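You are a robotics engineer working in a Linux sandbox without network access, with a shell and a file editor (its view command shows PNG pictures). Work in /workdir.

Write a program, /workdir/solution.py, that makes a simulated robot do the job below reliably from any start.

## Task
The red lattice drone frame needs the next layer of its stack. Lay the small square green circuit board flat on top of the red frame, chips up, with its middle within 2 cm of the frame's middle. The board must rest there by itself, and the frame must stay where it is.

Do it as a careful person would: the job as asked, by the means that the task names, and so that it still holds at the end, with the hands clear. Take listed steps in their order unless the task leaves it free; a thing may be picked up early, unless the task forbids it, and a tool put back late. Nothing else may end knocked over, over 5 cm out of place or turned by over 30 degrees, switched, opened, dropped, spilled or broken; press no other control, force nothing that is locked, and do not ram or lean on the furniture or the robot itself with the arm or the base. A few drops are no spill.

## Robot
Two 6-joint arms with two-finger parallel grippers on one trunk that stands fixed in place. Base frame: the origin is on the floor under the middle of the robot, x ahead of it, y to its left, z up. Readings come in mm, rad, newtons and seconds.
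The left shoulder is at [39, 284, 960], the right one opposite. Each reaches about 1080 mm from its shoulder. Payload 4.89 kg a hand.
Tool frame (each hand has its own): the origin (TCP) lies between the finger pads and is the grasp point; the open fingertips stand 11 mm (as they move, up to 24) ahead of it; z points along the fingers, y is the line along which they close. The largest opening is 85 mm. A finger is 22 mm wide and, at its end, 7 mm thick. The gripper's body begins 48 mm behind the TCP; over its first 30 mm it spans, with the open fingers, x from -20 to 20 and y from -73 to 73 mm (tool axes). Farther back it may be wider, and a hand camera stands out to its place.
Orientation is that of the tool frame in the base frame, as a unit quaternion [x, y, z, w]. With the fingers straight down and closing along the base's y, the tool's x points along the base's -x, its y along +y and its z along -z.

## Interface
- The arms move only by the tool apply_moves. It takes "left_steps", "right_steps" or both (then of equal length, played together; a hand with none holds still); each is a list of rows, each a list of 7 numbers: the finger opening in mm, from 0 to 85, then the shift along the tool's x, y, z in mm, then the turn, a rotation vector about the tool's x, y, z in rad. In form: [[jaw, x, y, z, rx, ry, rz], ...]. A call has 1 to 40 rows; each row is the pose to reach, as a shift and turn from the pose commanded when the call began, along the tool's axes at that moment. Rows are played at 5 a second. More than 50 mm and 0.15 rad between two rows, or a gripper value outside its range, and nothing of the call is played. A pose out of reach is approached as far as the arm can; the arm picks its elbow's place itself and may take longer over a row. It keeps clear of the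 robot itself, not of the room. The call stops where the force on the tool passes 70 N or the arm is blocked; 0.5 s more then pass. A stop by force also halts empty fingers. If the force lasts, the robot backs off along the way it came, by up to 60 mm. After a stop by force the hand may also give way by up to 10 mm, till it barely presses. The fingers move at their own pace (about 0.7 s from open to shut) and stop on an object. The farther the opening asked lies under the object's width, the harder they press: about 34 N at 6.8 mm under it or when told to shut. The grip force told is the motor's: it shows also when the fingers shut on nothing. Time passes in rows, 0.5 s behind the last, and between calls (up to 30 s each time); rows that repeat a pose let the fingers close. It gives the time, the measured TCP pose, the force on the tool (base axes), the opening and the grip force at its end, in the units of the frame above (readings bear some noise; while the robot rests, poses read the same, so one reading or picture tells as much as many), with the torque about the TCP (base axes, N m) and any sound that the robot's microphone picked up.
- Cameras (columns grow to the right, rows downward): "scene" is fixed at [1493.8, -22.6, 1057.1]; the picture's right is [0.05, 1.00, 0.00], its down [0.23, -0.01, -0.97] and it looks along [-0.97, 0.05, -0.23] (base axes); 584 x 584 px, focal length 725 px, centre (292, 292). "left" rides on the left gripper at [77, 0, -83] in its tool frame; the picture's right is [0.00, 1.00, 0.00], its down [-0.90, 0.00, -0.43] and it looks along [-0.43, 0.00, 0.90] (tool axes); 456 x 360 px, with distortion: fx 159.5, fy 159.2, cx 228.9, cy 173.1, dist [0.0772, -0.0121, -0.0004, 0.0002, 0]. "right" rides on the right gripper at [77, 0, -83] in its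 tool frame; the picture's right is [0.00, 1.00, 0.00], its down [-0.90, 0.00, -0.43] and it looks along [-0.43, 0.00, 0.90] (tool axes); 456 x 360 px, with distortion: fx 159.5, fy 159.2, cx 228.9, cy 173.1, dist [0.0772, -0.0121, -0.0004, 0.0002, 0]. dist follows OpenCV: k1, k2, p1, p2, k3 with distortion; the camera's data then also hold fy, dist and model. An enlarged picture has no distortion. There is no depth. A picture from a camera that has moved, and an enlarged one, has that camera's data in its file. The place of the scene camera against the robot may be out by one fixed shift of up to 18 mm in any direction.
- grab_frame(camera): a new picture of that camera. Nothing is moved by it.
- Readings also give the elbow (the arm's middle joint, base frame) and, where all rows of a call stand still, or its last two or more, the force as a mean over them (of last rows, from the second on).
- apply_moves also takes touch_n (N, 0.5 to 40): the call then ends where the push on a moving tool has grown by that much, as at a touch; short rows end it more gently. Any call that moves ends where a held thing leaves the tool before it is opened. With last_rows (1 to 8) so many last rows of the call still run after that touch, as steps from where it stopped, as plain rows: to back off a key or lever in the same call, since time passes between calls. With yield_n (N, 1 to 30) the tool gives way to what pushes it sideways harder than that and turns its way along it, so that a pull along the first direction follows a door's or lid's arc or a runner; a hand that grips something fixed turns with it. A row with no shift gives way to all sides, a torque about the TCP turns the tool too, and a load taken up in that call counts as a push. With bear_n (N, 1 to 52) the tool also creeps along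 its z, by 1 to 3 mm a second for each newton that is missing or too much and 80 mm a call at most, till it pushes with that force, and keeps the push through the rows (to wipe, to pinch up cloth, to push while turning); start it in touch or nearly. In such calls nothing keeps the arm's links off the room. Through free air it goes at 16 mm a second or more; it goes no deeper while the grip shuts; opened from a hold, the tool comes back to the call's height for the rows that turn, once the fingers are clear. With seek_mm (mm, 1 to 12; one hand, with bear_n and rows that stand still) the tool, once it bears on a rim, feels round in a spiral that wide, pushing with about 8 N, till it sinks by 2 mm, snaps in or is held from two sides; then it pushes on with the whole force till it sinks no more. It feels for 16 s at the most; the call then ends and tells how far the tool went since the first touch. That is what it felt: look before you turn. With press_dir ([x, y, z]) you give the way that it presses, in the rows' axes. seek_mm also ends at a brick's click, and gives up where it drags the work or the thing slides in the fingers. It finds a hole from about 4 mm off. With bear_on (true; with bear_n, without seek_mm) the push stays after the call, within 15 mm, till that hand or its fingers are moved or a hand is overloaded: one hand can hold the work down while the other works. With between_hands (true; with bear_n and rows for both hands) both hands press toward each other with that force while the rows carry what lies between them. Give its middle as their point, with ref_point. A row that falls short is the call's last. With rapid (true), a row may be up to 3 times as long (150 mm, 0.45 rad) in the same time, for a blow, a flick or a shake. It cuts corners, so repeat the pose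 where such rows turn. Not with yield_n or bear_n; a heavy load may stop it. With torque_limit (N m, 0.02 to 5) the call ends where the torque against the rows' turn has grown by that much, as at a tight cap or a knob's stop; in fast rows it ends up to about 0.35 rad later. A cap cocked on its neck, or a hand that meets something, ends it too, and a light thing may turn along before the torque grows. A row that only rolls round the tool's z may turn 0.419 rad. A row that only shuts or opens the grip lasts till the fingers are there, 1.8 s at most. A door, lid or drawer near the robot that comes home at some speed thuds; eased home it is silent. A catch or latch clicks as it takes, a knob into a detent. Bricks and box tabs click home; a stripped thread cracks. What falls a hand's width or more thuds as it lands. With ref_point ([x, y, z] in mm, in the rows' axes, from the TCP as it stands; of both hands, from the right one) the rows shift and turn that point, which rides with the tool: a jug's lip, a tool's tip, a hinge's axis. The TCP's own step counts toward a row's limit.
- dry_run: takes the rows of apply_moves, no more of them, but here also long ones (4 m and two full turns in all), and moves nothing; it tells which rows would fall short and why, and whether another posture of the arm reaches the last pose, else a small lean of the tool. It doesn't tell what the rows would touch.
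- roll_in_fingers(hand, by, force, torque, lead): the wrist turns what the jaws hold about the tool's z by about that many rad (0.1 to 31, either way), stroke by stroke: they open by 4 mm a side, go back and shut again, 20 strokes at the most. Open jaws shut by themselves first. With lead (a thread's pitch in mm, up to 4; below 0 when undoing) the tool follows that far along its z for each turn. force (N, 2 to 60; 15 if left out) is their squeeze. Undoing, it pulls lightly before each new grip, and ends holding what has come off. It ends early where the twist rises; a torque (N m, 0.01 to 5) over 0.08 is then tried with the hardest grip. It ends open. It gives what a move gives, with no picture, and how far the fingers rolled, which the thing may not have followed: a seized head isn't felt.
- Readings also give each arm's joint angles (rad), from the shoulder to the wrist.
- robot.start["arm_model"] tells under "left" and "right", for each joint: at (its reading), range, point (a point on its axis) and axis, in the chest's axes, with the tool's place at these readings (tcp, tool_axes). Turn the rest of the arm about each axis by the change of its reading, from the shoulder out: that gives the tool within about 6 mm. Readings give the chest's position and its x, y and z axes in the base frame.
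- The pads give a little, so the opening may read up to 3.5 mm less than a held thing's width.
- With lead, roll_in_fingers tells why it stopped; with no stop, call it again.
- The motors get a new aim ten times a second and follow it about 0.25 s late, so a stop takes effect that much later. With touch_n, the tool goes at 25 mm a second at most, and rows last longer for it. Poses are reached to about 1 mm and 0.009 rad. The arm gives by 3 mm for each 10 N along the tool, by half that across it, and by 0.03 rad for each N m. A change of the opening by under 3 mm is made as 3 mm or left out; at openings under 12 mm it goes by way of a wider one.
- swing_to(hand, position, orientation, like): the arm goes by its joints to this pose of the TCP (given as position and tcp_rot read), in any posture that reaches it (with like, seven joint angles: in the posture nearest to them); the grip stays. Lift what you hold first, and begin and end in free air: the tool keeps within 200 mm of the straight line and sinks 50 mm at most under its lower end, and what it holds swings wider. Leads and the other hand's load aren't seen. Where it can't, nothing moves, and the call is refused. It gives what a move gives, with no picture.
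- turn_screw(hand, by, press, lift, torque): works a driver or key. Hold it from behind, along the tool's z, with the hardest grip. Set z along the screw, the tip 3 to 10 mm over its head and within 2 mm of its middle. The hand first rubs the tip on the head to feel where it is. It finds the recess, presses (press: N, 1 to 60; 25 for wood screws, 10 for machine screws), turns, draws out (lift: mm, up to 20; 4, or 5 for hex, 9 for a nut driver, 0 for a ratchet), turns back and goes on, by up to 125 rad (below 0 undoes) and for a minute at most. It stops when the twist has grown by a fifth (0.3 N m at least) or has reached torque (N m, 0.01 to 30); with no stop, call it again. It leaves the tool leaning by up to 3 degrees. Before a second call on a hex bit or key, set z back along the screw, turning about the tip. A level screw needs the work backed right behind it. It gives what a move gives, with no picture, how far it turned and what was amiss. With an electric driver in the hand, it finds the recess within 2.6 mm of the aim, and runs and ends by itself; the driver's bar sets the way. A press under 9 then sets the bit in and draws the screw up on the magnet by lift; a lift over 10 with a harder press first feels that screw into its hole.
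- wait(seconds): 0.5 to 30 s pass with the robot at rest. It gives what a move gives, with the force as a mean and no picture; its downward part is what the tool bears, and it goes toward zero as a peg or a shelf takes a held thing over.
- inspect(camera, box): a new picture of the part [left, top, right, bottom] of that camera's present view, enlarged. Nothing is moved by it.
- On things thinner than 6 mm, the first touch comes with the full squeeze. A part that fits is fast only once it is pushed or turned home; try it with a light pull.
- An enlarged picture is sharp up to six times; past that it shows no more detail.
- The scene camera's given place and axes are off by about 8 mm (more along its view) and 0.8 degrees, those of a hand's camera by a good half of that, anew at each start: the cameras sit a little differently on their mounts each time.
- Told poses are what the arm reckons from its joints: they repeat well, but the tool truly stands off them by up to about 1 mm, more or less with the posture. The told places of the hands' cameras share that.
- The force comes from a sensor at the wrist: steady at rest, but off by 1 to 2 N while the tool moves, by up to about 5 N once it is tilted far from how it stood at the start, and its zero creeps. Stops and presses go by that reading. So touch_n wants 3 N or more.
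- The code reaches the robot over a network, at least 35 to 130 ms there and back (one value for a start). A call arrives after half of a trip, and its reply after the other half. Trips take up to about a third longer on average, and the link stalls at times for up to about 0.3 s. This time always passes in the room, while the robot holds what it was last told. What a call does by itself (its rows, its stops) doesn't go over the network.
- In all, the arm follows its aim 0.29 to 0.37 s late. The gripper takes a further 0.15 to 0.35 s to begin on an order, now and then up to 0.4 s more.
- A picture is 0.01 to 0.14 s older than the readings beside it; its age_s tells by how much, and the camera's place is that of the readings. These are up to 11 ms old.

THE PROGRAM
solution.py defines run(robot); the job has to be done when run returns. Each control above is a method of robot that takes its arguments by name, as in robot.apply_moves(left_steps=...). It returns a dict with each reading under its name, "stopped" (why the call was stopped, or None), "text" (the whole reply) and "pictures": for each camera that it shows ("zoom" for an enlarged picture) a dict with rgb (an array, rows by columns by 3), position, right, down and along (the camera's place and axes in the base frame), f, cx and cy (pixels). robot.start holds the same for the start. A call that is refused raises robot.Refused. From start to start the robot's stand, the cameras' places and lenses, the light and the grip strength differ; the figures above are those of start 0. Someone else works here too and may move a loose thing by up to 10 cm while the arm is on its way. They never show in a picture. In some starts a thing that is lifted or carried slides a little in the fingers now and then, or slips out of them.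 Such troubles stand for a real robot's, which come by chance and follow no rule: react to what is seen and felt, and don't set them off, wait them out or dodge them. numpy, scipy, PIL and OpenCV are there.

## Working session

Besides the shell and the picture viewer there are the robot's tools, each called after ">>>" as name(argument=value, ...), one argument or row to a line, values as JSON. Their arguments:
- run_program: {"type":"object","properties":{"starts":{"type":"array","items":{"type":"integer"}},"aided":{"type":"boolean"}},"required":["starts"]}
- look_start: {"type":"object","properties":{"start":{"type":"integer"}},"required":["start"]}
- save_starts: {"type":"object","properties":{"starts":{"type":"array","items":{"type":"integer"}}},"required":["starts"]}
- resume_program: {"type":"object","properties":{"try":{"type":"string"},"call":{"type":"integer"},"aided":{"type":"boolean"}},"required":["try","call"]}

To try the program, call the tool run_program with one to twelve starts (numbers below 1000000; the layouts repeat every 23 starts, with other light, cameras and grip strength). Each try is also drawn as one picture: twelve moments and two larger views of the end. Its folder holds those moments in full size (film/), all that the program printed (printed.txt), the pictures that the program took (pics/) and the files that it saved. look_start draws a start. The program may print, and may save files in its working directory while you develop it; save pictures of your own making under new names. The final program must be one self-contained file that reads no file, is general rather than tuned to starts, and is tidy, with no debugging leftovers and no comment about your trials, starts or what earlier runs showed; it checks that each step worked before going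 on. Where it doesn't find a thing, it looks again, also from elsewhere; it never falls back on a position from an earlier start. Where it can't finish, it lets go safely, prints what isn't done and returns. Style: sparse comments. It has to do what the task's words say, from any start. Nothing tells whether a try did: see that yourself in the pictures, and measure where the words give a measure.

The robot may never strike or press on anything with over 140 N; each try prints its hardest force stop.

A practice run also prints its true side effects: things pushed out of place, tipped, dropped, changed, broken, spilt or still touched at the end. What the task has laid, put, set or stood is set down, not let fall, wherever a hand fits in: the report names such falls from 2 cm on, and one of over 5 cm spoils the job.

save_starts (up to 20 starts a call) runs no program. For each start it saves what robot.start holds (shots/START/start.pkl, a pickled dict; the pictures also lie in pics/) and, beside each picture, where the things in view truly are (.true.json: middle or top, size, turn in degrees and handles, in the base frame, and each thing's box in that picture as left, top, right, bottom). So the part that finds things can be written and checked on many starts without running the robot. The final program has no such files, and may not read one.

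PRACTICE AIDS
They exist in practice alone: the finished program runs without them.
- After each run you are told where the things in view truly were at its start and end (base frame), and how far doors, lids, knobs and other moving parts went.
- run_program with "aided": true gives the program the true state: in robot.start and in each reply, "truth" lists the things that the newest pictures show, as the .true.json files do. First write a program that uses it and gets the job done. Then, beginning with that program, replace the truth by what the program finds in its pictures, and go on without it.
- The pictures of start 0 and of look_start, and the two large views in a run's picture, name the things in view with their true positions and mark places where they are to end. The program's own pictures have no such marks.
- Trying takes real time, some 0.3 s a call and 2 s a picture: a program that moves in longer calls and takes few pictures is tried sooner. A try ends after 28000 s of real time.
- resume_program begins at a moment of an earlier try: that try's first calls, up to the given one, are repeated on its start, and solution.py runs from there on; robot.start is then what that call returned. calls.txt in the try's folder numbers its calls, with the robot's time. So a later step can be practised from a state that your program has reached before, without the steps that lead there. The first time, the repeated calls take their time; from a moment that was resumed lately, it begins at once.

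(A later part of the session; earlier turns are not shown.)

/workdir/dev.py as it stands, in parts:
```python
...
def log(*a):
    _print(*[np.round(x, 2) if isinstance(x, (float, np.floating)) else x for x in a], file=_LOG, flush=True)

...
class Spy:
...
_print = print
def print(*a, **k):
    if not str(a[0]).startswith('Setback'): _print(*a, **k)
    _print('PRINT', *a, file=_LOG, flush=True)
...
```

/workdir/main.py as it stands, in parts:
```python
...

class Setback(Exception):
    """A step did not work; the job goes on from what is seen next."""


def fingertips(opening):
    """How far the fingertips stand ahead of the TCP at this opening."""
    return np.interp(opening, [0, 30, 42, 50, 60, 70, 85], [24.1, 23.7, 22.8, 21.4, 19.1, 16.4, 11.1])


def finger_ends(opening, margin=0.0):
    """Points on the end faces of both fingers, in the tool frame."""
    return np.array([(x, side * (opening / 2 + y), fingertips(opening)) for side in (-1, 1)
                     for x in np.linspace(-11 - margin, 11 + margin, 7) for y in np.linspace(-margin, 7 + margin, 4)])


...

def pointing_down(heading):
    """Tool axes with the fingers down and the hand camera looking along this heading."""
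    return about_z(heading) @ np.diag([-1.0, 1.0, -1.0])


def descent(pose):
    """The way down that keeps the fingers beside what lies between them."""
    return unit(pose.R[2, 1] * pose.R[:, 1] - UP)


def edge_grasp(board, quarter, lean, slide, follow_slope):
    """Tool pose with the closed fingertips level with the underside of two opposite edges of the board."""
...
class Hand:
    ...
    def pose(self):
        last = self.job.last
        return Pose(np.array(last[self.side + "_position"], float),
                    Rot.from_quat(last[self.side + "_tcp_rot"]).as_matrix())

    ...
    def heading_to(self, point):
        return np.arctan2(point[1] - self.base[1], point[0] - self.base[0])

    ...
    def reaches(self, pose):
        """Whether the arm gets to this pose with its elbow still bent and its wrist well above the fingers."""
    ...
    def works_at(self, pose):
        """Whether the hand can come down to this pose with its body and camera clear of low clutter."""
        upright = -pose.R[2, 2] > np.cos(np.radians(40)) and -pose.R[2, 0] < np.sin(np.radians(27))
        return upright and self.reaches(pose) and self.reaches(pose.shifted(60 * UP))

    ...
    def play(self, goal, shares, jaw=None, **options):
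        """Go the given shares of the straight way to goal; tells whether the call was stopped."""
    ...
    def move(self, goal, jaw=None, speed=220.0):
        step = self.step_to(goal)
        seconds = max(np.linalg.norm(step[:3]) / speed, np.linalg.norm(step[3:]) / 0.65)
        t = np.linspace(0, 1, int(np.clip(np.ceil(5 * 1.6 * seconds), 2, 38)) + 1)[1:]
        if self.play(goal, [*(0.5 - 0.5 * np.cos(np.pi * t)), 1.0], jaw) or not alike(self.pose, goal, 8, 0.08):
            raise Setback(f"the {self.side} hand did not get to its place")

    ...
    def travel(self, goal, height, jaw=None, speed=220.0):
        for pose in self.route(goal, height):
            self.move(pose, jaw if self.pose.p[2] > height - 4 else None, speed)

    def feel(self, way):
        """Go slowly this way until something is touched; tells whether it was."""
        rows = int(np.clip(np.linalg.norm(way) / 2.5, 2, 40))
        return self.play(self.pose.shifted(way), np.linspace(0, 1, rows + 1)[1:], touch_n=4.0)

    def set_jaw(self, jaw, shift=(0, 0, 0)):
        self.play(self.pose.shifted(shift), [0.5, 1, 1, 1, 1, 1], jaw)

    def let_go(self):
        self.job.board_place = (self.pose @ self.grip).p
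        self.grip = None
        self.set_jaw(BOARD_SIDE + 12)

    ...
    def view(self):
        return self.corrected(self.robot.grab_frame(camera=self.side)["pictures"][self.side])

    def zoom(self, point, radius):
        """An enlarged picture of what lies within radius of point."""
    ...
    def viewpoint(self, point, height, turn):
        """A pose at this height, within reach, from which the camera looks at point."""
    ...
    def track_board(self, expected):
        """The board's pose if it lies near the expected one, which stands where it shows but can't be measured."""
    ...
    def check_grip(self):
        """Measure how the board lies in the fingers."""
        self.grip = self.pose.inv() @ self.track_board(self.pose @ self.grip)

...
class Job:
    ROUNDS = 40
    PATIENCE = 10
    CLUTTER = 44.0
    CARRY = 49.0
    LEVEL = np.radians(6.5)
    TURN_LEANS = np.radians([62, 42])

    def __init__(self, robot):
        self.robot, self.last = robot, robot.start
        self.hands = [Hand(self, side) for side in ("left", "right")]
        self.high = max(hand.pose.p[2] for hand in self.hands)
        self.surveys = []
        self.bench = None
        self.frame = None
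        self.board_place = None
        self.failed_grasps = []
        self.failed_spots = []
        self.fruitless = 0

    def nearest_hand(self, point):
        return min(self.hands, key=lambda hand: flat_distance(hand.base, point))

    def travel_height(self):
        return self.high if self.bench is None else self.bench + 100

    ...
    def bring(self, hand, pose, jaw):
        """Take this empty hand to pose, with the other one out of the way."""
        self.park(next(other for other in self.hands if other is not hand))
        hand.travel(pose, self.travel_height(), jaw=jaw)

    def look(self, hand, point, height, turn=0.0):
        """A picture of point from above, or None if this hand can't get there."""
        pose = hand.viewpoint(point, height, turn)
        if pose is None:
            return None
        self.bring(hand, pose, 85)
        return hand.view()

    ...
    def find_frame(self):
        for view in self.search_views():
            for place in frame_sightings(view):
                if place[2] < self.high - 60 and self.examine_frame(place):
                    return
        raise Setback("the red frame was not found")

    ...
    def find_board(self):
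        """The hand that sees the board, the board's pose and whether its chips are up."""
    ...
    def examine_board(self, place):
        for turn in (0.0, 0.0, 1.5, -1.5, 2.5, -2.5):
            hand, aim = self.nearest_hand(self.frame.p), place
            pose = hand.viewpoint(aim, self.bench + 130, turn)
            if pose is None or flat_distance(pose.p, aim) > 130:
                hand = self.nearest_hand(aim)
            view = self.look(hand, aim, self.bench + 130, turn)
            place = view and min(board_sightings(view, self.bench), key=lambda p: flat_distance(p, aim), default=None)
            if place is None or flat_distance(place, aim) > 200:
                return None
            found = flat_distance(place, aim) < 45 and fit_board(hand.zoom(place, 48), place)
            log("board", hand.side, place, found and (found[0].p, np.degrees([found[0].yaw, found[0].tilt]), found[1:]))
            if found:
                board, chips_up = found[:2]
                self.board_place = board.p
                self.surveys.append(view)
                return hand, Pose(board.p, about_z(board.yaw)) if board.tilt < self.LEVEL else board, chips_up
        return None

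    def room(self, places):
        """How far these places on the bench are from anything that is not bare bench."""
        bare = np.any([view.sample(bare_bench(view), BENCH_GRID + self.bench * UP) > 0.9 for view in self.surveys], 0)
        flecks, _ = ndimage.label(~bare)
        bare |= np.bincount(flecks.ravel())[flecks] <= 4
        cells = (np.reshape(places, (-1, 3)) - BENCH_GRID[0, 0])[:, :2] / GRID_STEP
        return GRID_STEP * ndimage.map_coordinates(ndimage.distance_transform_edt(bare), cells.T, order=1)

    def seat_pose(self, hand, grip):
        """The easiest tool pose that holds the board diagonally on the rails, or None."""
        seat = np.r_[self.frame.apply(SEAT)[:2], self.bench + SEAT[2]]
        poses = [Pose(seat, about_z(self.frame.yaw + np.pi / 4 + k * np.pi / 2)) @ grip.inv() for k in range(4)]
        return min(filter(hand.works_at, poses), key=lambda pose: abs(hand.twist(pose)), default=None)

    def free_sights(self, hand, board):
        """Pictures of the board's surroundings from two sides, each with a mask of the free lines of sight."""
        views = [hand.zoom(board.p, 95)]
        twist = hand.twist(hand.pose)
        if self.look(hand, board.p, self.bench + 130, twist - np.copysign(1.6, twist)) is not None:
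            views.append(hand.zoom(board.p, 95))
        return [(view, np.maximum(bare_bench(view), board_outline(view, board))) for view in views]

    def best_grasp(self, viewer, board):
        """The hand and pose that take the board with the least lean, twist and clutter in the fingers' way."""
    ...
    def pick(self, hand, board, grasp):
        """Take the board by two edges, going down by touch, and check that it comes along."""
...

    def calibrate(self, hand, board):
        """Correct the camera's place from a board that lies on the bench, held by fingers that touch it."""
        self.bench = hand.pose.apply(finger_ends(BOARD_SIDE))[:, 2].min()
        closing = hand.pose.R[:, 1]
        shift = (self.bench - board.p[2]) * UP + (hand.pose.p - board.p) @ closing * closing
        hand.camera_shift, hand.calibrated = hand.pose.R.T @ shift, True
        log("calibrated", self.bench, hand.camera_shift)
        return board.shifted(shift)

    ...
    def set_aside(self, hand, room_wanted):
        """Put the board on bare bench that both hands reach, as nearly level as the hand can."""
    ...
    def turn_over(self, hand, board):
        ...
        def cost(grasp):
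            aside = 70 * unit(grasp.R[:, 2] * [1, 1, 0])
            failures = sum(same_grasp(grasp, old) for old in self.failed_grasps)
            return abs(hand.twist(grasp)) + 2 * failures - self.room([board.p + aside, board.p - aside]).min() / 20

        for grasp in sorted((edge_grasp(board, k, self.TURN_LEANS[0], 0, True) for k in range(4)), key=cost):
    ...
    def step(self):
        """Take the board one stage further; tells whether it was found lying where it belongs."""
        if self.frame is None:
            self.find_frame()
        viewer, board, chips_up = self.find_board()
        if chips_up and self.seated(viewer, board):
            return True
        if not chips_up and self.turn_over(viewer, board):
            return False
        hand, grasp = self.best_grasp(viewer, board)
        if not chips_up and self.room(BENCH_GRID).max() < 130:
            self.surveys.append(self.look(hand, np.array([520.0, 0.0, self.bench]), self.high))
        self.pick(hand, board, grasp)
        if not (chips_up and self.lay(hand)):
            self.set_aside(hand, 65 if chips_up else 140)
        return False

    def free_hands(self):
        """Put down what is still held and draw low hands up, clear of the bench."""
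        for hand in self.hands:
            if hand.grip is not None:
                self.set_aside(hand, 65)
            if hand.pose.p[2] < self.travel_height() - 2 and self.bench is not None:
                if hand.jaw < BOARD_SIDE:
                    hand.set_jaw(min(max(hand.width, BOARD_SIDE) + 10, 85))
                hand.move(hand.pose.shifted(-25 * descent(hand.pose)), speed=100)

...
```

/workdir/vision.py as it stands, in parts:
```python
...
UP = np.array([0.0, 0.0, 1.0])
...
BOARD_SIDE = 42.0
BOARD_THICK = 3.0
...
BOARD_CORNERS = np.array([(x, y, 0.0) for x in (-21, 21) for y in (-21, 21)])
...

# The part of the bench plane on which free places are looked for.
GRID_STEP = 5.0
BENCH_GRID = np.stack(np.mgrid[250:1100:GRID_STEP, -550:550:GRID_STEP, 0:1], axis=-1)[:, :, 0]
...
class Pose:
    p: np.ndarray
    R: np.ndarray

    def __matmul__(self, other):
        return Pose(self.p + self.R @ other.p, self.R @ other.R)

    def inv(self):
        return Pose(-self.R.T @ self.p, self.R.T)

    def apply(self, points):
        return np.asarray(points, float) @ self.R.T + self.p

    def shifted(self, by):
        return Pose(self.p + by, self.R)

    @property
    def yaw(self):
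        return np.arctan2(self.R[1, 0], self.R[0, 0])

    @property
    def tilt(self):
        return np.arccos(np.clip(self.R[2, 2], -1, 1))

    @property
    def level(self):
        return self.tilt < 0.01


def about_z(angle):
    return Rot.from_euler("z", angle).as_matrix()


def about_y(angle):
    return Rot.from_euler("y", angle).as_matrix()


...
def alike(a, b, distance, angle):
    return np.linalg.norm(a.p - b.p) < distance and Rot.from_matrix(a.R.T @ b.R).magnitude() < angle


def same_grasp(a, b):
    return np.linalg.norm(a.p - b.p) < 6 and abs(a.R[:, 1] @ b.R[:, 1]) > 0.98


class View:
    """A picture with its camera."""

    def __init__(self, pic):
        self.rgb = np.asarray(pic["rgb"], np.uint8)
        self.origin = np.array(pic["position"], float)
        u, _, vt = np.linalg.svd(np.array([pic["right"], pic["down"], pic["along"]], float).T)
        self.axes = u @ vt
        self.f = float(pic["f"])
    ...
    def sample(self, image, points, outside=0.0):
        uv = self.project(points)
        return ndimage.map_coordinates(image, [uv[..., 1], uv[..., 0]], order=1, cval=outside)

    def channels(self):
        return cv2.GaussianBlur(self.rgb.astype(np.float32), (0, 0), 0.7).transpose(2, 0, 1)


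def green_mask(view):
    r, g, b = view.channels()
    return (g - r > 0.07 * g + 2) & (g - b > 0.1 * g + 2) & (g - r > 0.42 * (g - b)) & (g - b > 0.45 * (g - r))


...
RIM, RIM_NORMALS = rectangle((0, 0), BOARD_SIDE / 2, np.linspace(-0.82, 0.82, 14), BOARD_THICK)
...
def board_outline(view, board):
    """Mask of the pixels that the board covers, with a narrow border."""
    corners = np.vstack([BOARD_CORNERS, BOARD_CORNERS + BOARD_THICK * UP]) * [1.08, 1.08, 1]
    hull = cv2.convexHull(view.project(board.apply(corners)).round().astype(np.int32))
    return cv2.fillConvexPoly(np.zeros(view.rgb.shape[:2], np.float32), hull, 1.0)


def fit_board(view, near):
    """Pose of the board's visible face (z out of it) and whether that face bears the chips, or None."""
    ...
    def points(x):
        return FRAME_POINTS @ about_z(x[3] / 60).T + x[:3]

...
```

View /workdir/my/show.png

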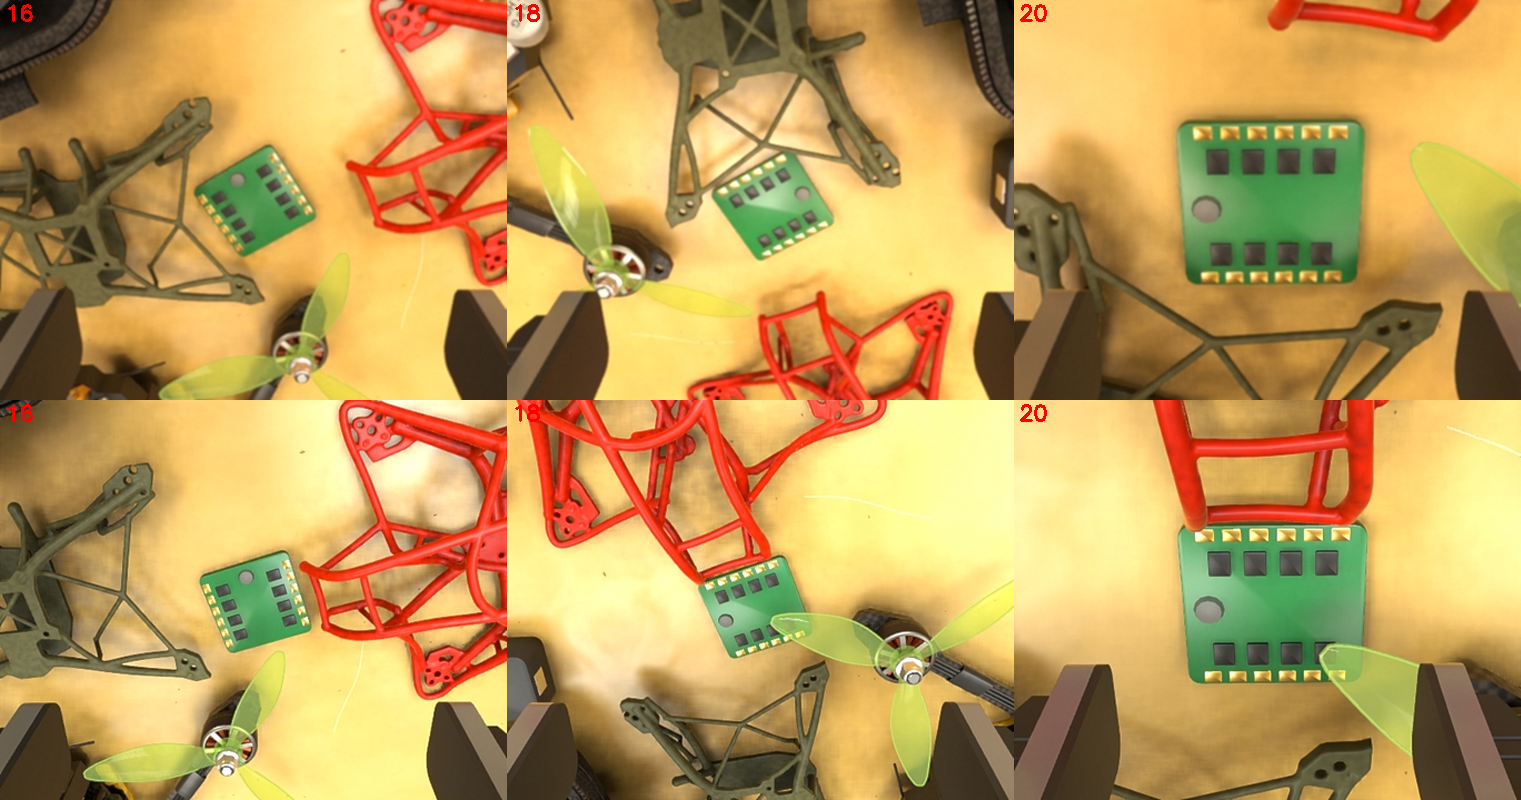

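```bash
cd /workdir && sed -n 45,185p runs/015_start2/log.txt | grep -E "grasp|depth|PRINT|TRUTH|^lay|aside|^board" | cut -c1-110 | awk '!/TRUTH speed/ || (n++%2==0)' | head -60; echo; sed -n 46,100p runs/015_start1/log.txt | grep -E "PIC|grasp|depth|PRINT|^track" | cut -c1-120 | head -24
```

```text
PRINT Setback: the board left the fingers
board left [ 826.7 -108.2  753.2] False
board left [ 829.  -107.1  753.2] (array([ 830. , -107.4,  752.5]), array([156.9,  13.7]), (True, np.float64(0
grasp right 7.03 0.63 [ 827.2 -112.8  775.3] [66.9  0.  -1.2]
depth 8.99 False
    TRUTH speed [828.0, -110.0, 758.0] -24.0 13 [750.0, 767.0]
    TRUTH olive [824.0, -28.0, 763.0] 1.0 5 [742.0, 785.0]
lay 11.58 None
aside [680.  180.  750.2] [65.8] 1 0.8
    TRUTH speed [828.0, -109.0, 809.0] -24.0 13 [801.0, 818.0]
    TRUTH olive [824.0, -27.0, 762.0] 1.0 2 [745.0, 779.0]
    TRUTH speed [677.0, 184.0, 783.0] 22.0 1 [779.0, 786.0]
    TRUTH speed [677.0, 183.0, 753.0] 23.0 0 [750.0, 756.0]
board left [675.8 184.4 753.2] (array([679. , 184. , 746.2]), array([-157. ,    1.8]), (True, np.float64(0.221
grasp left 0.31 0.0 [679. 184. 769.] [23.  0.  0.]
depth -1.87 True
lay -0.55 [871.4 173.6 813.7]
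    TRUTH speed [677.0, 183.0, 802.0] 23.0 0 [800.0, 805.0]
    TRUTH faile [711.0, 161.0, 757.0] 40.0 0 [750.0, 765.0]
PRINT Setback: the board left the fingers
board left [802.6 188.8 753.2] False
board left [806.4 188.4 753.2] (array([802.8, 189.7, 759.2]), array([-28.9,  25.5]), (True, np.float64(0.23679
grasp left 2.11 1.61 [794.9 194.  781.3] [-28.9   0.    0. ]
    TRUTH speed [802.0, 189.0, 762.0] -29.0 26 [750.0, 774.0]
    TRUTH red p [876.0, 171.0, 769.0] 0.0 0 [749.0, 790.0]
depth -1.7 True
    TRUTH red p [874.0, 167.0, 769.0] 1.0 0 [749.0, 790.0]
    TRUTH speed [800.0, 190.0, 773.0] -28.0 25 [761.0, 784.0]
lay 1.66 [873.4 177.  814.8]
    TRUTH speed [872.0, 174.0, 810.0] 45.0 2 [807.0, 814.0]
lay 1.37 [871.1 171.8 815. ]
lay 1.47 [871.2 171.5 814.9]
    TRUTH speed [869.0, 168.0, 792.0] 46.0 2 [788.0, 795.0]

    PIC 13 grab_frame
    PIC 14 inspect
    PIC 15 inspect
    PIC 16 grab_frame
    PIC 17 inspect
grasp left 1.23 0.05 [ 816.1 -100.9  767.3] [-83.9  -8.    0. ]
    PIC 18 inspect
track [ 816.  -100.5  744.2] (array([816.4, -98.3, 747.5]), array([6.2, 1.3]), (True, np.float64(0.25745954159844875)))
    PIC 19 inspect
track [816.4 -98.3 747.5] (array([816.6, -98.5, 747.6]), array([-173.8,    1.7]), (True, np.float64(0.270193692542865)))
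depth -2.95 True
PRINT Setback: a finger met something beside the board
    PIC 20 grab_frame
    PIC 21 inspect
    PIC 22 inspect
    PIC 23 grab_frame
    PIC 24 inspect
grasp left 1.5 0.38 [ 816.6 -100.3  766.9] [ 6.2 -8.  -0. ]
    PIC 25 inspect
track [ 816.2 -100.3  743.8] (array([ 815. , -101.5,  747.1]), array([6.1, 0.9]), (True, np.float64(0.2551260571531325))
    PIC 26 inspect
track [ 815.  -101.5  747.1] (array([ 814.5, -101.2,  747.3]), array([6. , 1.3]), (True, np.float64(0.25501408233852074)
depth -3.07 True
PRINT Setback: a finger met something beside the board
```

```bash
cd /workdir && sed -i 's/^INJECT = .*/INJECT = 0/; s/^REPEAT = .*/REPEAT = 1/' dev.py && cat > exp.py <<'EOF'

def run(robot):
    spy = Spy(robot)
    job = Job(spy)
    job.find_frame()
    total = 0
    for rnd in range(14):
        try:
            job.free_hands()
            viewer, board, up = job.find_board()
            if job.room(BENCH_GRID).max() < 130:
                job.surveys.append(job.look(viewer, np.array([520.0, 0.0, job.bench]), job.high))
            hand, grasp = job.best_grasp(viewer, board)
            job.pick(hand, board, grasp)
            if job.room(board.p)[0] < 60 or board.p[0] > 560:
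                job.set_aside(hand, 140); continue
            places = BENCH_GRID[::2, ::2].reshape(-1, 3); c = places[job.room(places).argmax()]
            sgn = 1 if hand.side == 'left' else -1
            R0 = pointing_down(sgn * np.pi / 2)
            hand.move(hand.pose.shifted(90 * UP))
            hand.travel(Pose(np.r_[c[:2], 850], R0), 845)
            R = R0 @ about_y(np.radians(88))
            hand.move(Pose(np.r_[c[:2], 835], R))
            prev = None
            while total < 30:
                hand.move(Pose(np.r_[c[:2], 835] + [0, 70 * (-1) ** total, 0], R), speed=160); total += 1
                hand.view()
                t = spy.seen['speed controller board']
                rel = np.r_[hand.pose.inv().apply(t[0]), t[2]]
                if prev is None or np.abs(rel - prev).max() > 1.8: _print(total, rel, hand.width); prev = rel
            return
        except Setback as e:
            _print(total, e, spy.seen['speed controller board'][:3])
EOF
cat vision.py main.py dev.py exp.py > solution.py
```

```text
(no output)
```

>>> run_program(
  starts=[1,5],
  aided=true,
)

```text
start 1: the program ran to its end; ended at 589 s after 324 calls; force stops 0; side effects: none; picture: runs/016_start1/film.png
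truly, at the start (base frame, mm): speed controller board middle [820.0, -100.0, 753.0], turned 0.0 degrees; red printed frame middle [875.0, 221.0, 769.0], turned 0.0 degrees; black case lid middle [653.0, -91.0, 761.0], turned to 180.0 degrees (shut 0.0, open 180.0); hex driver middle [570.0, 331.0, 759.0], turned 88.0 degrees; hex driver middle [535.0, 321.0, 759.0], turned 92.0 degrees; nut driver middle [500.0, 302.0, 759.0], turned 86.0 degrees; rolled wrist strap middle [702.0, 1.0, 762.0], turned -6.0 degrees; black case zip middle [627.0, 121.0, 770.0], slid to 0.0 (shut 0.0, open 98.0); black case middle [675.0, 45.0, 766.0], turned -6.0 degrees; nut tray middle [525.0, 470.0, 758.0], turned 0.0 degrees; lens hood middle [704.0, 54.0, 765.0], turned -6.0 degrees; grey case zip middle [782.0, 335.0, 771.0], slid to -0.0 (shut 0.0, open 143.0); failed print middle [771.0, 220.0, 757.0], turned 0.0 degrees; action camera middle [732.0, 134.0, 762.0], turned -20.0 degrees; olive printed frame middle [824.0, 22.0, 762.0], turned 0.0 degrees; propeller nut middle [907.0, -109.0, 787.0], turned 0.0 degrees
truly, at the end (base frame, mm): speed controller board middle [480.0, 111.0, 752.0], turned 115.0 degrees; red printed frame middle [875.0, 221.0, 769.0], turned 0.0 degrees; nut driver middle [500.0, 302.0, 759.0], turned 86.0 degrees; hex driver middle [535.0, 321.0, 759.0], turned 92.0 degrees; black case middle [675.0, 45.0, 766.0], turned -6.0 degrees; hex driver middle [570.0, 331.0, 759.0], turned 88.0 degrees; lens hood middle [704.0, 54.0, 765.0], turned -6.0 degrees; rolled wrist strap middle [702.0, 1.0, 762.0], turned -6.0 degrees; action camera middle [732.0, 134.0, 762.0], turned -20.0 degrees; black case lid middle [653.0, -91.0, 761.0], turned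 to 180.0 degrees (shut 0.0, open 180.0); failed print middle [771.0, 220.0, 757.0], turned 0.0 degrees; olive printed frame middle [824.0, 22.0, 762.0], turned 0.0 degrees; nut tray middle [525.0, 470.0, 758.0], turned 0.0 degrees; grey case zip middle [782.0, 335.0, 771.0], slid to -0.0 (shut 0.0, open 143.0); propeller nut middle [921.0, 81.0, 787.0], turned 0.0 degrees; anticlockwise green propeller middle [928.0, 68.0, 780.0], turned 0.0 degrees
truly, parts that move: black case lid turns from 0 (shut) to 180 (open) degrees: 180 at the start, 180 to 180 on the way, 180 at the end; black case zip slides from 0 (shut) to 98 (open) mm: 0 at the start, 0 to 0 on the way, 0 at the end; grey case zip slides from 0 (shut) to 143 (open) mm: -0 at the start, -0 to -0 on the way, -0 at the end; kitchen scale tare button slides from 0 (shut) to 2 (open) mm: -0 at the start, -0 to -0 on the way, -0 at the end; rear right ducted propeller turns from 0 (shut) to 360 (open) degrees: 0 at the start, 0 to 0 on the way, 0 at the end; rear left ducted propeller turns from 0 (shut) to 360 (open) degrees: 0 at the start, 0 to 0 on the way, 0 at the end; front right ducted propeller turns from 0 (shut) to 360 (open) degrees: 0 at the start, 0 to 0 on the way, 0 at the end; rear left motor turns from 0 (shut) to 360 (open) degrees: -0 at the start, -0 to -0 on the way, -0 at the end
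0 the board left the fingers ([796.0, -94.0, 753.0], 0.0, 0)
0 the board left the fingers ([401.0, 89.0, 756.0], 136.0, 171)
0 the board left the fingers ([336.0, 104.0, 752.0], -155.0, 176)
0 the board left the fingers ([326.0, 84.0, 752.0], -120.0, 176)
0 the board left the fingers ([325.0, 79.0, 752.0], -132.0, 176)
0 the left hand did not get to its place ([310.0, 53.0, 828.0], -3.0, 119)
0 the left hand did not get to its place ([310.0, 53.0, 829.0], 89.0, 115)
0 the left hand did not get to its place ([310.0, 53.0, 828.0], -177.0, 118)
0 the left hand did not get to its place ([310.0, 53.0, 828.0], -3.0, 118)
0 the board left the fingers ([457.0, 128.0, 752.0], -15.0, 176)
1 [-3.5 -0.7 18.4 90. ] 41.6
1 the left hand did not get to its place ([321.0, 32.0, 831.0], 88.0, 93)
1 the board left the fingers ([485.0, 112.0, 752.0], 107.0, 176)
1 the board left the fingers ([480.0, 111.0, 752.0], 115.0, 176)

start 5: the program ran to its end; ended at 517 s after 280 calls; force stops 0; side effects: esc board was dropped, not set down; pressed on birch table with the arm or base; speed controller board was let fall 7 cm into its place; picture: runs/016_start5/film.png
truly, at the start (base frame, mm): speed controller board middle [820.0, -150.0, 753.0], turned 0.0 degrees; red printed frame middle [875.0, 171.0, 769.0], turned 0.0 degrees; hex driver middle [570.0, 281.0, 759.0], turned 88.0 degrees; grey case zip middle [782.0, 285.0, 771.0], slid to -0.0 (shut 0.0, open 143.0); hex driver middle [535.0, 271.0, 759.0], turned 92.0 degrees; failed print middle [771.0, 170.0, 757.0], turned 0.0 degrees; black case zip middle [627.0, 71.0, 770.0], slid to 0.0 (shut 0.0, open 98.0); nut driver middle [500.0, 252.0, 759.0], turned 86.0 degrees; action camera middle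 [732.0, 84.0, 762.0], turned -20.0 degrees; rear right ducted propeller middle [846.0, 331.0, 780.0], turned to 0.0 degrees (shut 0.0, open 360.0); nut tray middle [525.0, 420.0, 758.0], turned 0.0 degrees; black case lid middle [653.0, -141.0, 761.0], turned to 180.0 degrees (shut 0.0, open 180.0); lens hood middle [704.0, 4.0, 765.0], turned -6.0 degrees; grey case middle [853.0, 378.0, 767.0], turned 1.0 degrees; rear left ducted propeller middle [847.0, 410.0, 780.0], turned to 0.0 degrees (shut 0.0, open 360.0); ducted mini drone middle [869.0, 370.0, 783.0], turned -1.0 degrees
truly, at the end (base frame, mm): speed controller board middle [496.0, 62.0, 752.0], turned 0.0 degrees; red printed frame middle [875.0, 171.0, 769.0], turned 0.0 degrees; black case zip middle [627.0, 71.0, 770.0], slid to 0.0 (shut 0.0, open 98.0); nut driver middle [500.0, 252.0, 759.0], turned 86.0 degrees; hex driver middle [535.0, 271.0, 759.0], turned 92.0 degrees; black case middle [675.0, -5.0, 766.0], turned -6.0 degrees; hex driver middle [570.0, 281.0, 759.0], turned 88.0 degrees; lens hood middle [704.0, 4.0, 765.0], turned -6.0 degrees; rolled wrist strap middle [702.0, -49.0, 762.0], turned -6.0 degrees; black case lid middle [653.0, -141.0, 761.0], turned to 180.0 degrees (shut 0.0, open 180.0); action camera middle [732.0, 84.0, 762.0], turned -20.0 degrees; record button middle [735.0, 74.0, 771.0], slid to -0.0 (shut 0.0, open 2.0); failed print middle [771.0, 170.0, 757.0], turned 0.0 degrees; olive printed frame middle [824.0, -28.0, 762.0], turned 0.0 degrees; nut tray middle [525.0, 420.0, 758.0], turned 0.0 degrees; grey case zip middle [782.0, 285.0, 771.0], slid to -0.0 (shut 0.0, open 143.0)
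truly, parts that move: grey case zip slides from 0 (shut) to 143 (open) mm: -0 at the start, -0 to -0 on the way, -0 at the end; black case zip slides from 0 (shut) to 98 (open) mm: 0 at the start, 0 to 0 on the way, 0 at the end; rear right ducted propeller turns from 0 (shut) to 360 (open) degrees: 0 at the start, 0 to 0 on the way, 0 at the end; black case lid turns from 0 (shut) to 180 (open) degrees: 180 at the start, 180 to 180 on the way, 180 at the end; rear left ducted propeller turns from 0 (shut) to 360 (open) degrees: 0 at the start, 0 to 0 on the way, 0 at the end; front right ducted propeller turns from 0 (shut) to 360 (open) degrees: 0 at the start, 0 to 0 on the way, 0 at the end; front left ducted propeller turns from 0 (shut) to 360 (open) degrees: 0 at the start, 0 to 0 on the way, 0 at the end; rear right motor turns from 0 (shut) to 360 (open) degrees: 0 at the start, 0 to 0 on the way, 0 at the end
0 the board left the fingers ([391.0, -40.0, 753.0], -153.0, 0)
0 the left hand did not get to its place ([367.0, -20.0, 849.0], 0.0, 81)
0 the board left the fingers ([441.0, -30.0, 753.0], -47.0, 177)
0 the left hand did not get to its place ([369.0, -19.0, 852.0], 92.0, 97)
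0 the board left the fingers ([337.0, 4.0, 753.0], 138.0, 0)
0 the left hand did not get to its place ([372.0, -19.0, 839.0], -89.0, 80)
0 the board left the fingers ([501.0, 31.0, 753.0], -116.0, 0)
0 the board left the fingers ([508.0, 33.0, 753.0], -102.0, 0)
0 the board left the fingers ([508.0, 33.0, 753.0], -102.0, 0)
0 the left hand did not get to its place ([369.0, -20.0, 854.0], 90.0, 80)
0 the board left the fingers ([485.0, -38.0, 753.0], -107.0, 177)
0 the left hand did not get to its place ([370.0, -20.0, 851.0], -3.0, 100)
0 the board left the fingers ([496.0, 62.0, 752.0], 0.0, 176)
```

```bash
cd /workdir && sed -n 443,490p runs/015_start0/log.txt | grep -E "PIC|grasp|PRINT|^track|^board" | cut -c1-150 | head -16
cat > /tmp/t/col.py <<'EOF'
import sys; sys.path.insert(0,'/workdir')
import pickle, numpy as np, cv2
from vision import *
def bare_bench(view):
    r, g, b = view.channels()
    wood = (r > 0.5 * np.percentile(r, 97)) & (g > b - 8) & (r - g < 0.36 * r) & ((r - g > 0.2 * (r - b)) | (r > 238))
    edges = np.max([ndimage.gaussian_gradient_magnitude(c, 1.0) for c in (r, g, b)], axis=0)
    return (wood & (edges < 0.035 * r)).astype(np.float32)
ims=[]
for run in ['014_start0','014_start1','014_start10','014_start12','014_start13','015_start2','015_start3','015_start4','015_start5']:
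    rec=pickle.load(open(f'/workdir/runs/{run}/rec.pkl','rb'))
    z=[r for r in rec[:12] if r[0]=='inspect'][2]
    v=View(z[2]['zoom']); m=bare_bench(v)
    im=v.rgb[:,:,::-1].copy(); im2=im.copy(); im2[m==0]=(im2[m==0]*0.4+np.array([150,0,0])).astype(np.uint8)
    ims.append(cv2.resize(np.hstack([im,im2]),(500,250),interpolation=cv2.INTER_AREA))
print(v.rgb.shape)
cv2.imwrite('/workdir/my/show.png',np.vstack([np.hstack(ims[k:k+3]) for k in range(0,9,3)]))
EOF
python /tmp/t/col.py
```

```text
    PIC 120 grab_frame
    PIC 121 inspect
    PIC 122 grab_frame
    PIC 123 grab_frame
    PIC 124 grab_frame
    PIC 125 inspect
board left [853.   -3.  744.7] (array([858.1,  -6.5, 732.1]), array([-175. ,   11.6]), (True, np.float64(0.39508682782792565)))
    PIC 126 inspect
    PIC 127 grab_frame
    PIC 128 inspect
grasp left 25.89 4.27 [857.6  -1.4 753.4] [-83.8   0.    0. ]
    PIC 129 inspect
track [858.1  -6.5 732.1] (array([852.9,  -8.4, 744.4]), array([-177. ,    0.8]), (True, np.float64(0.3778638918589553)))
PRINT Setback: the board is not lying as it was seen
    PIC 130 grab_frame
    PIC 131 inspect
(360, 456, 3)
```

View /workdir/my/show.png

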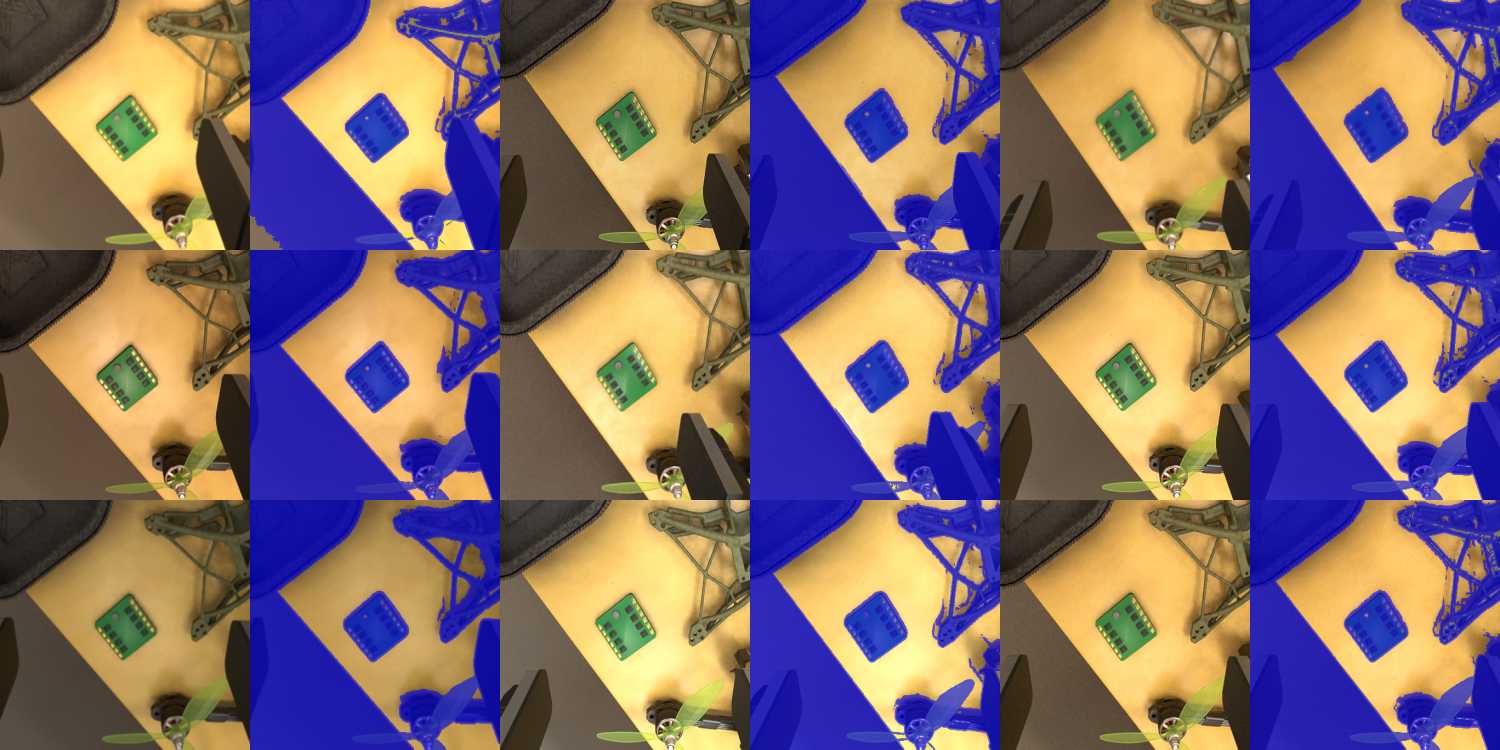

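```bash
cd /workdir && cp main.py main_v3.py && python - <<'EOF'
def rep(s, a, b):
    assert s.count(a) == 1, (s.count(a), a)
    return s.replace(a, b)
def span(s, a, b, new):
    i = s.index(a); j = s.index(b, i)
    return s[:i] + new + s[j:]
m = open('main.py').read()
m = span(m, 'def bare_bench(view):', 'class Setback', '''def bare_bench(view):
    """Where the picture shows smooth wood and nothing on it."""
    r, g, b = view.channels()
    bright = np.percentile(r, 97)
    hue = (g > b - 8) & (r - g < 0.38 * r) & ((r - g > 0.2 * (r - b)) | (r > 238))
    wood = hue & (r > np.where(r - b > 0.48 * r, 0.42, 0.75) * bright)
    edges = np.max([ndimage.gaussian_gradient_magnitude(c, 1.0) for c in (r, g, b)], axis=0)
    return (wood & (edges < 0.035 * r)).astype(np.float32)


class Surroundings:
    """The space round the board, in cells; a cell is solid until a picture shows the bench or the board through it."""
    RADIUS = 120.0
    CELL = np.array([2.0, 2.0, 4.0])

    def __init__(self, board, bench):
        self.board, self.bench = board, bench
        self.corner = np.r_[board.p[:2] - self.RADIUS, bench + 2]
        shape = (np.array([2 * self.RADIUS, 2 * self.RADIUS, CLUTTER_HEIGHT]) / self.CELL).astype(int)
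        self.solid = np.ones(shape, bool)
        self.covered = self.solid.copy()

    def carve(self, view):
        green = ndimage.binary_fill_holes(ndimage.binary_closing(green_mask(view), iterations=2))
        board = ndimage.binary_dilation(green, iterations=4) * board_outline(view, self.board)
        cells = self.corner + np.stack(np.indices(self.solid.shape), axis=-1) * self.CELL
        self.solid &= view.sample(np.maximum(bare_bench(view), board), cells) < 0.5
        self.covered = np.logical_or.accumulate(self.solid[..., ::-1], axis=2)[..., ::-1]

    def lookup(self, cells, points):
        index = np.moveaxis((points - self.corner) / self.CELL, -1, 0)
        below_top = points[..., 2] < self.bench + CLUTTER_HEIGHT
        return ndimage.map_coordinates(cells, index, order=0, mode="nearest") & below_top

    def in_the_way(self, points):
        """The share of these points that can't be reached from above."""
        return self.lookup(self.covered, points).mean(-1)

    def struck(self, points):
        """The share of these points that lie in something solid."""
        return self.lookup(self.solid, points).mean(-1)


''')
m = span(m, 'def finger_ends(', 'def pointing_down', '''def finger_ends(opening):
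    """Corners of the end faces of both fingers, in the tool frame."""
    return np.array([(x, side * (opening / 2 + y), fingertips(opening))
                     for side in (-1, 1) for x in (-11, 11) for y in (0, 7)])


def finger_space(opening):
    """Points that fill the ends of both fingers, with a small margin, in the tool frame."""
    return np.array([(x, side * (opening / 2 + y * thickness), fingertips(opening) - back)
                     for side in (-1, 1) for x in np.linspace(-12, 12, 9) for y in np.linspace(0, 1, 4)
                     for back, thickness in ((0, 8.5), (20, 13))])


''')
m = rep(m, '''        return upright and self.reaches(pose) and self.reaches(pose.shifted(60 * UP))''',
 '''        above = pose.shifted((self.job.travel_height() - pose.p[2]) * UP)
        return upright and self.reaches(pose) and self.reaches(above)''')
m = rep(m, '''    CLUTTER = 44.0
''', '''    CLEAN = 0.025
''')
m = rep(m, '''        self.fruitless = 0

    def nearest_hand''', '''        self.fruitless = 0
        self.drags = 0

    def nearest_hand''')
m = rep(m, '''        for turn in (0.0, 0.0, 1.5, -1.5, 2.5, -2.5):
''', '''        for turn in np.roll([0.0, 0.0, 1.6, -1.6, 2.4, -2.4], -min(self.fruitless // 2, 1) * (self.fruitless % 3 + 1)):
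''')
m = span(m, '    def free_sights(self', '    def calibrate(self', '''    def on_bench(self, hand, board):
        return board.level and board.p[2] - self.bench < (5 if hand.calibrated else 12)

    def study(self, hand, board):
        """The board's surroundings, better known each time: as seen from here, then from further sides."""
        around = Surroundings(board, board.p[2] if self.on_bench(hand, board) else self.bench)
        around.carve(hand.zoom(board.p, around.RADIUS))
        yield around
        twist = hand.twist(hand.pose)
        for turn in (1.6, -1.6, 0.0):
            pose = hand.viewpoint(board.p, self.bench + 130, turn)
            if pose is None or abs(turn - twist) < 0.8:
                continue
            self.bring(hand, pose, 85)
            found = fit_board(hand.zoom(board.p, 48), board.p)
            view = hand.zoom(board.p, around.RADIUS)
            if found and np.linalg.norm(found[0].p - board.p) < 25:
                view.origin = view.origin + board.p - found[0].p
            around.carve(view)
            yield around

    def failures_near(self, grasp):
        return sum(max(1 - np.linalg.norm(grasp.p - old.p) / 25, 0) * (abs(grasp.R[:, 1] @ old.R[:, 1]) > 0.9)
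                   for old in self.failed_grasps)

    def best_grasp(self, viewer, board, around):
        """The hand and pose that take the board most safely, and how far the fingers' way looks obstructed."""
        fingers = finger_space(OPENING)
        ways = product(range(4), np.radians([0, 8, -8, 16, -16, 24, -24]), (0, 6, -6, 12, -12), {True, board.level})
        options = []
        for quarter, lean, slide, follow_slope in ways:
            pose = edge_grasp(board, quarter, lean, slide, follow_slope)
            buried = max(around.bench - pose.apply(finger_ends(BOARD_SIDE))[:, 2].min() - 2, 0)
            risk = around.in_the_way(pose.apply(fingers)) + 0.1 * self.failures_near(pose) + 0.05 * buried
            effort = 6 * abs(lean) + abs(slide) / 8 + 4 * abs(pose.R[2, 1]) + 12 * abs(board.R[:, 2] @ pose.R[:, 1])
            for hand in self.hands:
                if hand.works_at(pose):
                    detour = self.seat_pose(hand, pose.inv() @ board) is None
                    change = (hand is not viewer) * (5 if viewer.calibrated > hand.calibrated else 3)
                    options.append((40 * risk + effort + 0.4 * abs(hand.twist(pose)) + 4 * detour + change,
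                                    hand, pose, risk))
        if not options:
            raise Setback("the board is out of reach")
        cost, hand, pose, risk = min(options, key=lambda option: option[0])
        log("grasp", hand.side, cost, f"{risk:.3f}", pose.p, np.degrees(Rot.from_matrix(pose.R @ np.diag([-1, 1, -1])).as_euler("ZYX")))
        return hand, pose, risk

    def best_drag(self, board, around):
        """Where to press on the board and how to slide it so that fingers fit round it, and how obstructed that is."""
        flat = Pose(np.r_[board.p[:2], around.bench], about_z(board.heading))
        shifts = np.array([(x, y, 0.0) for x, y in product(range(-72, 73, 6), repeat=2) if 15 < np.hypot(x, y) < 75])
        ways = np.linspace(0, 1, 16)[:, None, None] * shifts[:, None, None]
        scrape = around.struck(flat.apply(RIM * 1.05) + ways).max(1)
        grasps = [edge_grasp(flat, quarter, 0, 0, True).apply(finger_space(OPENING + 4)) for quarter in (0, 1)]
        arrival = np.min([around.in_the_way(grasp + shifts[:, None]) for grasp in grasps], axis=0)
        tip = np.array([(r * np.cos(a), r * np.sin(a), 2.0) for r in (6, 14) for a in np.arange(12) * np.pi / 6])
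        presses = board.apply([(x, y, BOARD_THICK) for x, y in product((0, -8, 8), repeat=2)])
        risk = np.array([around.in_the_way(press + tip + ways).max(1) / 2 for press in presses]) + scrape / 2 + arrival
        effort = (np.linalg.norm(shifts, axis=1) + np.linalg.norm(presses - board.p, axis=1)[:, None]
                  + 10 * (presses[:, 2:] - board.p[2]))
        i, j = np.unravel_index((1500 * risk + effort).argmin(), risk.shape)
        log("drag plan", presses[i] - board.p, shifts[j], f"{risk[i, j]:.3f} {scrape[j]:.3f} {arrival[j]:.3f}")
        return presses[i], shifts[j], risk[i, j]

    def drag_clear(self, viewer, board, around, grasp_risk):
        """Slide the board out of a tight place under the shut fingertips; tells whether that seemed the safer way."""
        if board.tilt > np.radians(30) or board.apply(BOARD_CORNERS)[:, 2].min() > around.bench + 4:
            return False
        press, shift, risk = self.best_drag(board, around)
        if risk + 0.04 * self.drags + self.CLEAN > grasp_risk + 0.03 * len(self.failed_grasps):
            return False
        press = press + (self.bench - around.bench + fingertips(0)) * UP
        for hand in sorted(self.hands, key=lambda hand: hand is not viewer):
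            start = Pose(press, pointing_down(hand.heading_to(press)))
            if hand.works_at(start) and hand.works_at(start.shifted(shift)):
                log("nudge", hand.side, start.p, shift)
                self.drags += 1
                self.bring(hand, start.shifted(CLUTTER_HEIGHT * UP), 0)
                if not hand.feel(start.p - 8 * UP - hand.pose.p) or hand.pose.p[2] > start.p[2] + 7:
                    raise Setback("the fingertips did not come down on the board")
                rows = int(np.linalg.norm(shift) / 4)
                hand.play(hand.pose.shifted(shift), [0, 0, *np.linspace(0, 1, rows), 1], bear_n=4.0)
                self.board_place = board.p + shift
                self.failed_grasps.clear()
                return True
        return False

    def pick(self, hand, board, grasp):
        """Take the board by two edges, going down by touch, and check that it comes along."""
        opening, doubt = (OPENING, 2.5) if hand.calibrated else (64.0, 20.0)
        growth = (fingertips(BOARD_SIDE) - fingertips(opening)) * grasp.R[:, 2]
        down = descent(grasp)
        lowest = grasp.apply(finger_ends(BOARD_SIDE))[:, 2].min()
        above = growth - max(doubt + 15, (lowest - self.bench - CLUTTER_HEIGHT) / down[2]) * down
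        self.failed_grasps.append(grasp)
        self.bring(hand, grasp.shifted(above - 5 * down), opening)
        for _ in range(4):
            seen = hand.track_board(board)
            if not alike(seen, board, 25, np.radians(10)):
                raise Setback("the board is not lying as it was seen")
            grasp, board = grasp.shifted(seen.p - board.p), board.shifted(seen.p - board.p)
            if np.linalg.norm(np.cross(grasp.p + above - hand.pose.p, down)) < 1.2:
                break
            hand.move(grasp.shifted(above))

        self.failed_grasps[-1] = grasp
        on_bench = self.on_bench(hand, board)
        if on_bench and hand.calibrated:
            grasp = grasp.shifted((self.bench - board.p[2]) * UP)
        deeper = doubt + 3 if on_bench or board.tilt > np.radians(35) else doubt / 2
        touched = hand.feel(grasp.p + growth + deeper * down - hand.pose.p)
        log("depth", (hand.pose.p - growth - grasp.p) @ down, touched)
        if (grasp.p + growth - hand.pose.p) @ down > doubt:
            raise Setback("a finger met something beside the board")
        hand.set_jaw(BOARD_SIDE - 7, 0.5 * on_bench * down - growth)
        if abs(hand.width - BOARD_SIDE) > 3.5:
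            raise Setback("the fingers did not close on the board's edges")
        held = hand.track_board(board)
        if touched and on_bench and not hand.calibrated:
            held = self.calibrate(hand, Pose(np.r_[held.p[:2], board.p[2]], held.R))
        hand.grip = hand.pose.inv() @ held
        hand.move(hand.pose.shifted(-12 * down), speed=80)
        hand.check_grip()
        self.failed_grasps.clear()
        self.fruitless = self.drags = 0

''')
m = rep(m, '''            failures = sum(same_grasp(grasp, old) for old in self.failed_grasps)
            return abs(hand.twist(grasp)) + 2 * failures - self.room([board.p + aside, board.p - aside]).min() / 20
''', '''            room = self.room([board.p + aside, board.p - aside]).min()
            return abs(hand.twist(grasp)) + 2 * self.failures_near(grasp) - room / 20
''')
m = rep(m, '''        hand, grasp = self.best_grasp(viewer, board)
''', '''        for around in self.study(viewer, board):
            hand, grasp, risk = self.best_grasp(viewer, board, around)
            if risk < self.CLEAN and not self.failed_grasps:
                break
        if self.drag_clear(viewer, board, around, risk):
            return False
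''')
m = rep(m, "                if hand.jaw < BOARD_SIDE:\n", "                if hand.width > hand.jaw + 2:\n")
m = rep(m, "hand.set_jaw(min(max(hand.width, BOARD_SIDE) + 10, 85))", "hand.set_jaw(min(hand.width + 8, 85))")
m = rep(m, "self.set_jaw(BOARD_SIDE + 12)", "self.set_jaw(OPENING + 2)")
open('main.py', 'w').write(m)

v = open('vision.py').read()
v = rep(v, '''# The part of the bench plane''', '''# The fingers' opening for taking the board, and how high the things on the bench may stand.
OPENING = 50.0
CLUTTER_HEIGHT = 44.0

# The part of the bench plane''')
v = span(v, 'def same_grasp(', 'class View', '')
v = rep(v, '''    @property
    def tilt(self):''', '''    @property
    def heading(self):
        """The yaw that is left when the pose is set level."""
        return np.arctan2(self.R[1, 0] - self.R[0, 1], self.R[0, 0] + self.R[1, 1])

    @property
    def tilt(self):''')
open('vision.py', 'w').write(v)

d = open('dev.py').read()
d = rep(d, '''                    hand, grasp = job.best_grasp(viewer, board)
''', '''                    hand, grasp, _ = job.best_grasp(viewer, board, next(job.study(viewer, board)))
''')
open('dev.py', 'w').write(d)
EOF
grep -n "CLUTTER\b\|same_grasp" main.py vision.py; sed -n '/def examine_board/,/def room/p' main.py
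```

```text
    def examine_board(self, place):
        for turn in np.roll([0.0, 0.0, 1.6, -1.6, 2.4, -2.4], -min(self.fruitless // 2, 1) * (self.fruitless % 3 + 1)):
            hand, aim = self.nearest_hand(self.frame.p), place
            pose = hand.viewpoint(aim, self.bench + 130, turn)
            if pose is None or flat_distance(pose.p, aim) > 130:
                hand = self.nearest_hand(aim)
            view = self.look(hand, aim, self.bench + 130, turn)
            place = view and min(board_sightings(view, self.bench), key=lambda p: flat_distance(p, aim), default=None)
            if place is None or flat_distance(place, aim) > 200:
                return None
            found = flat_distance(place, aim) < 45 and fit_board(hand.zoom(place, 48), place)
            log("board", hand.side, place, found and (found[0].p, np.degrees([found[0].yaw, found[0].tilt]), found[1:]))
            if found:
                board, chips_up = found[:2]
                self.board_place = board.p
                self.surveys.append(view)
                return hand, Pose(board.p, about_z(board.yaw)) if board.tilt < self.LEVEL else board, chips_up
        return None

    def room(self, places):
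```

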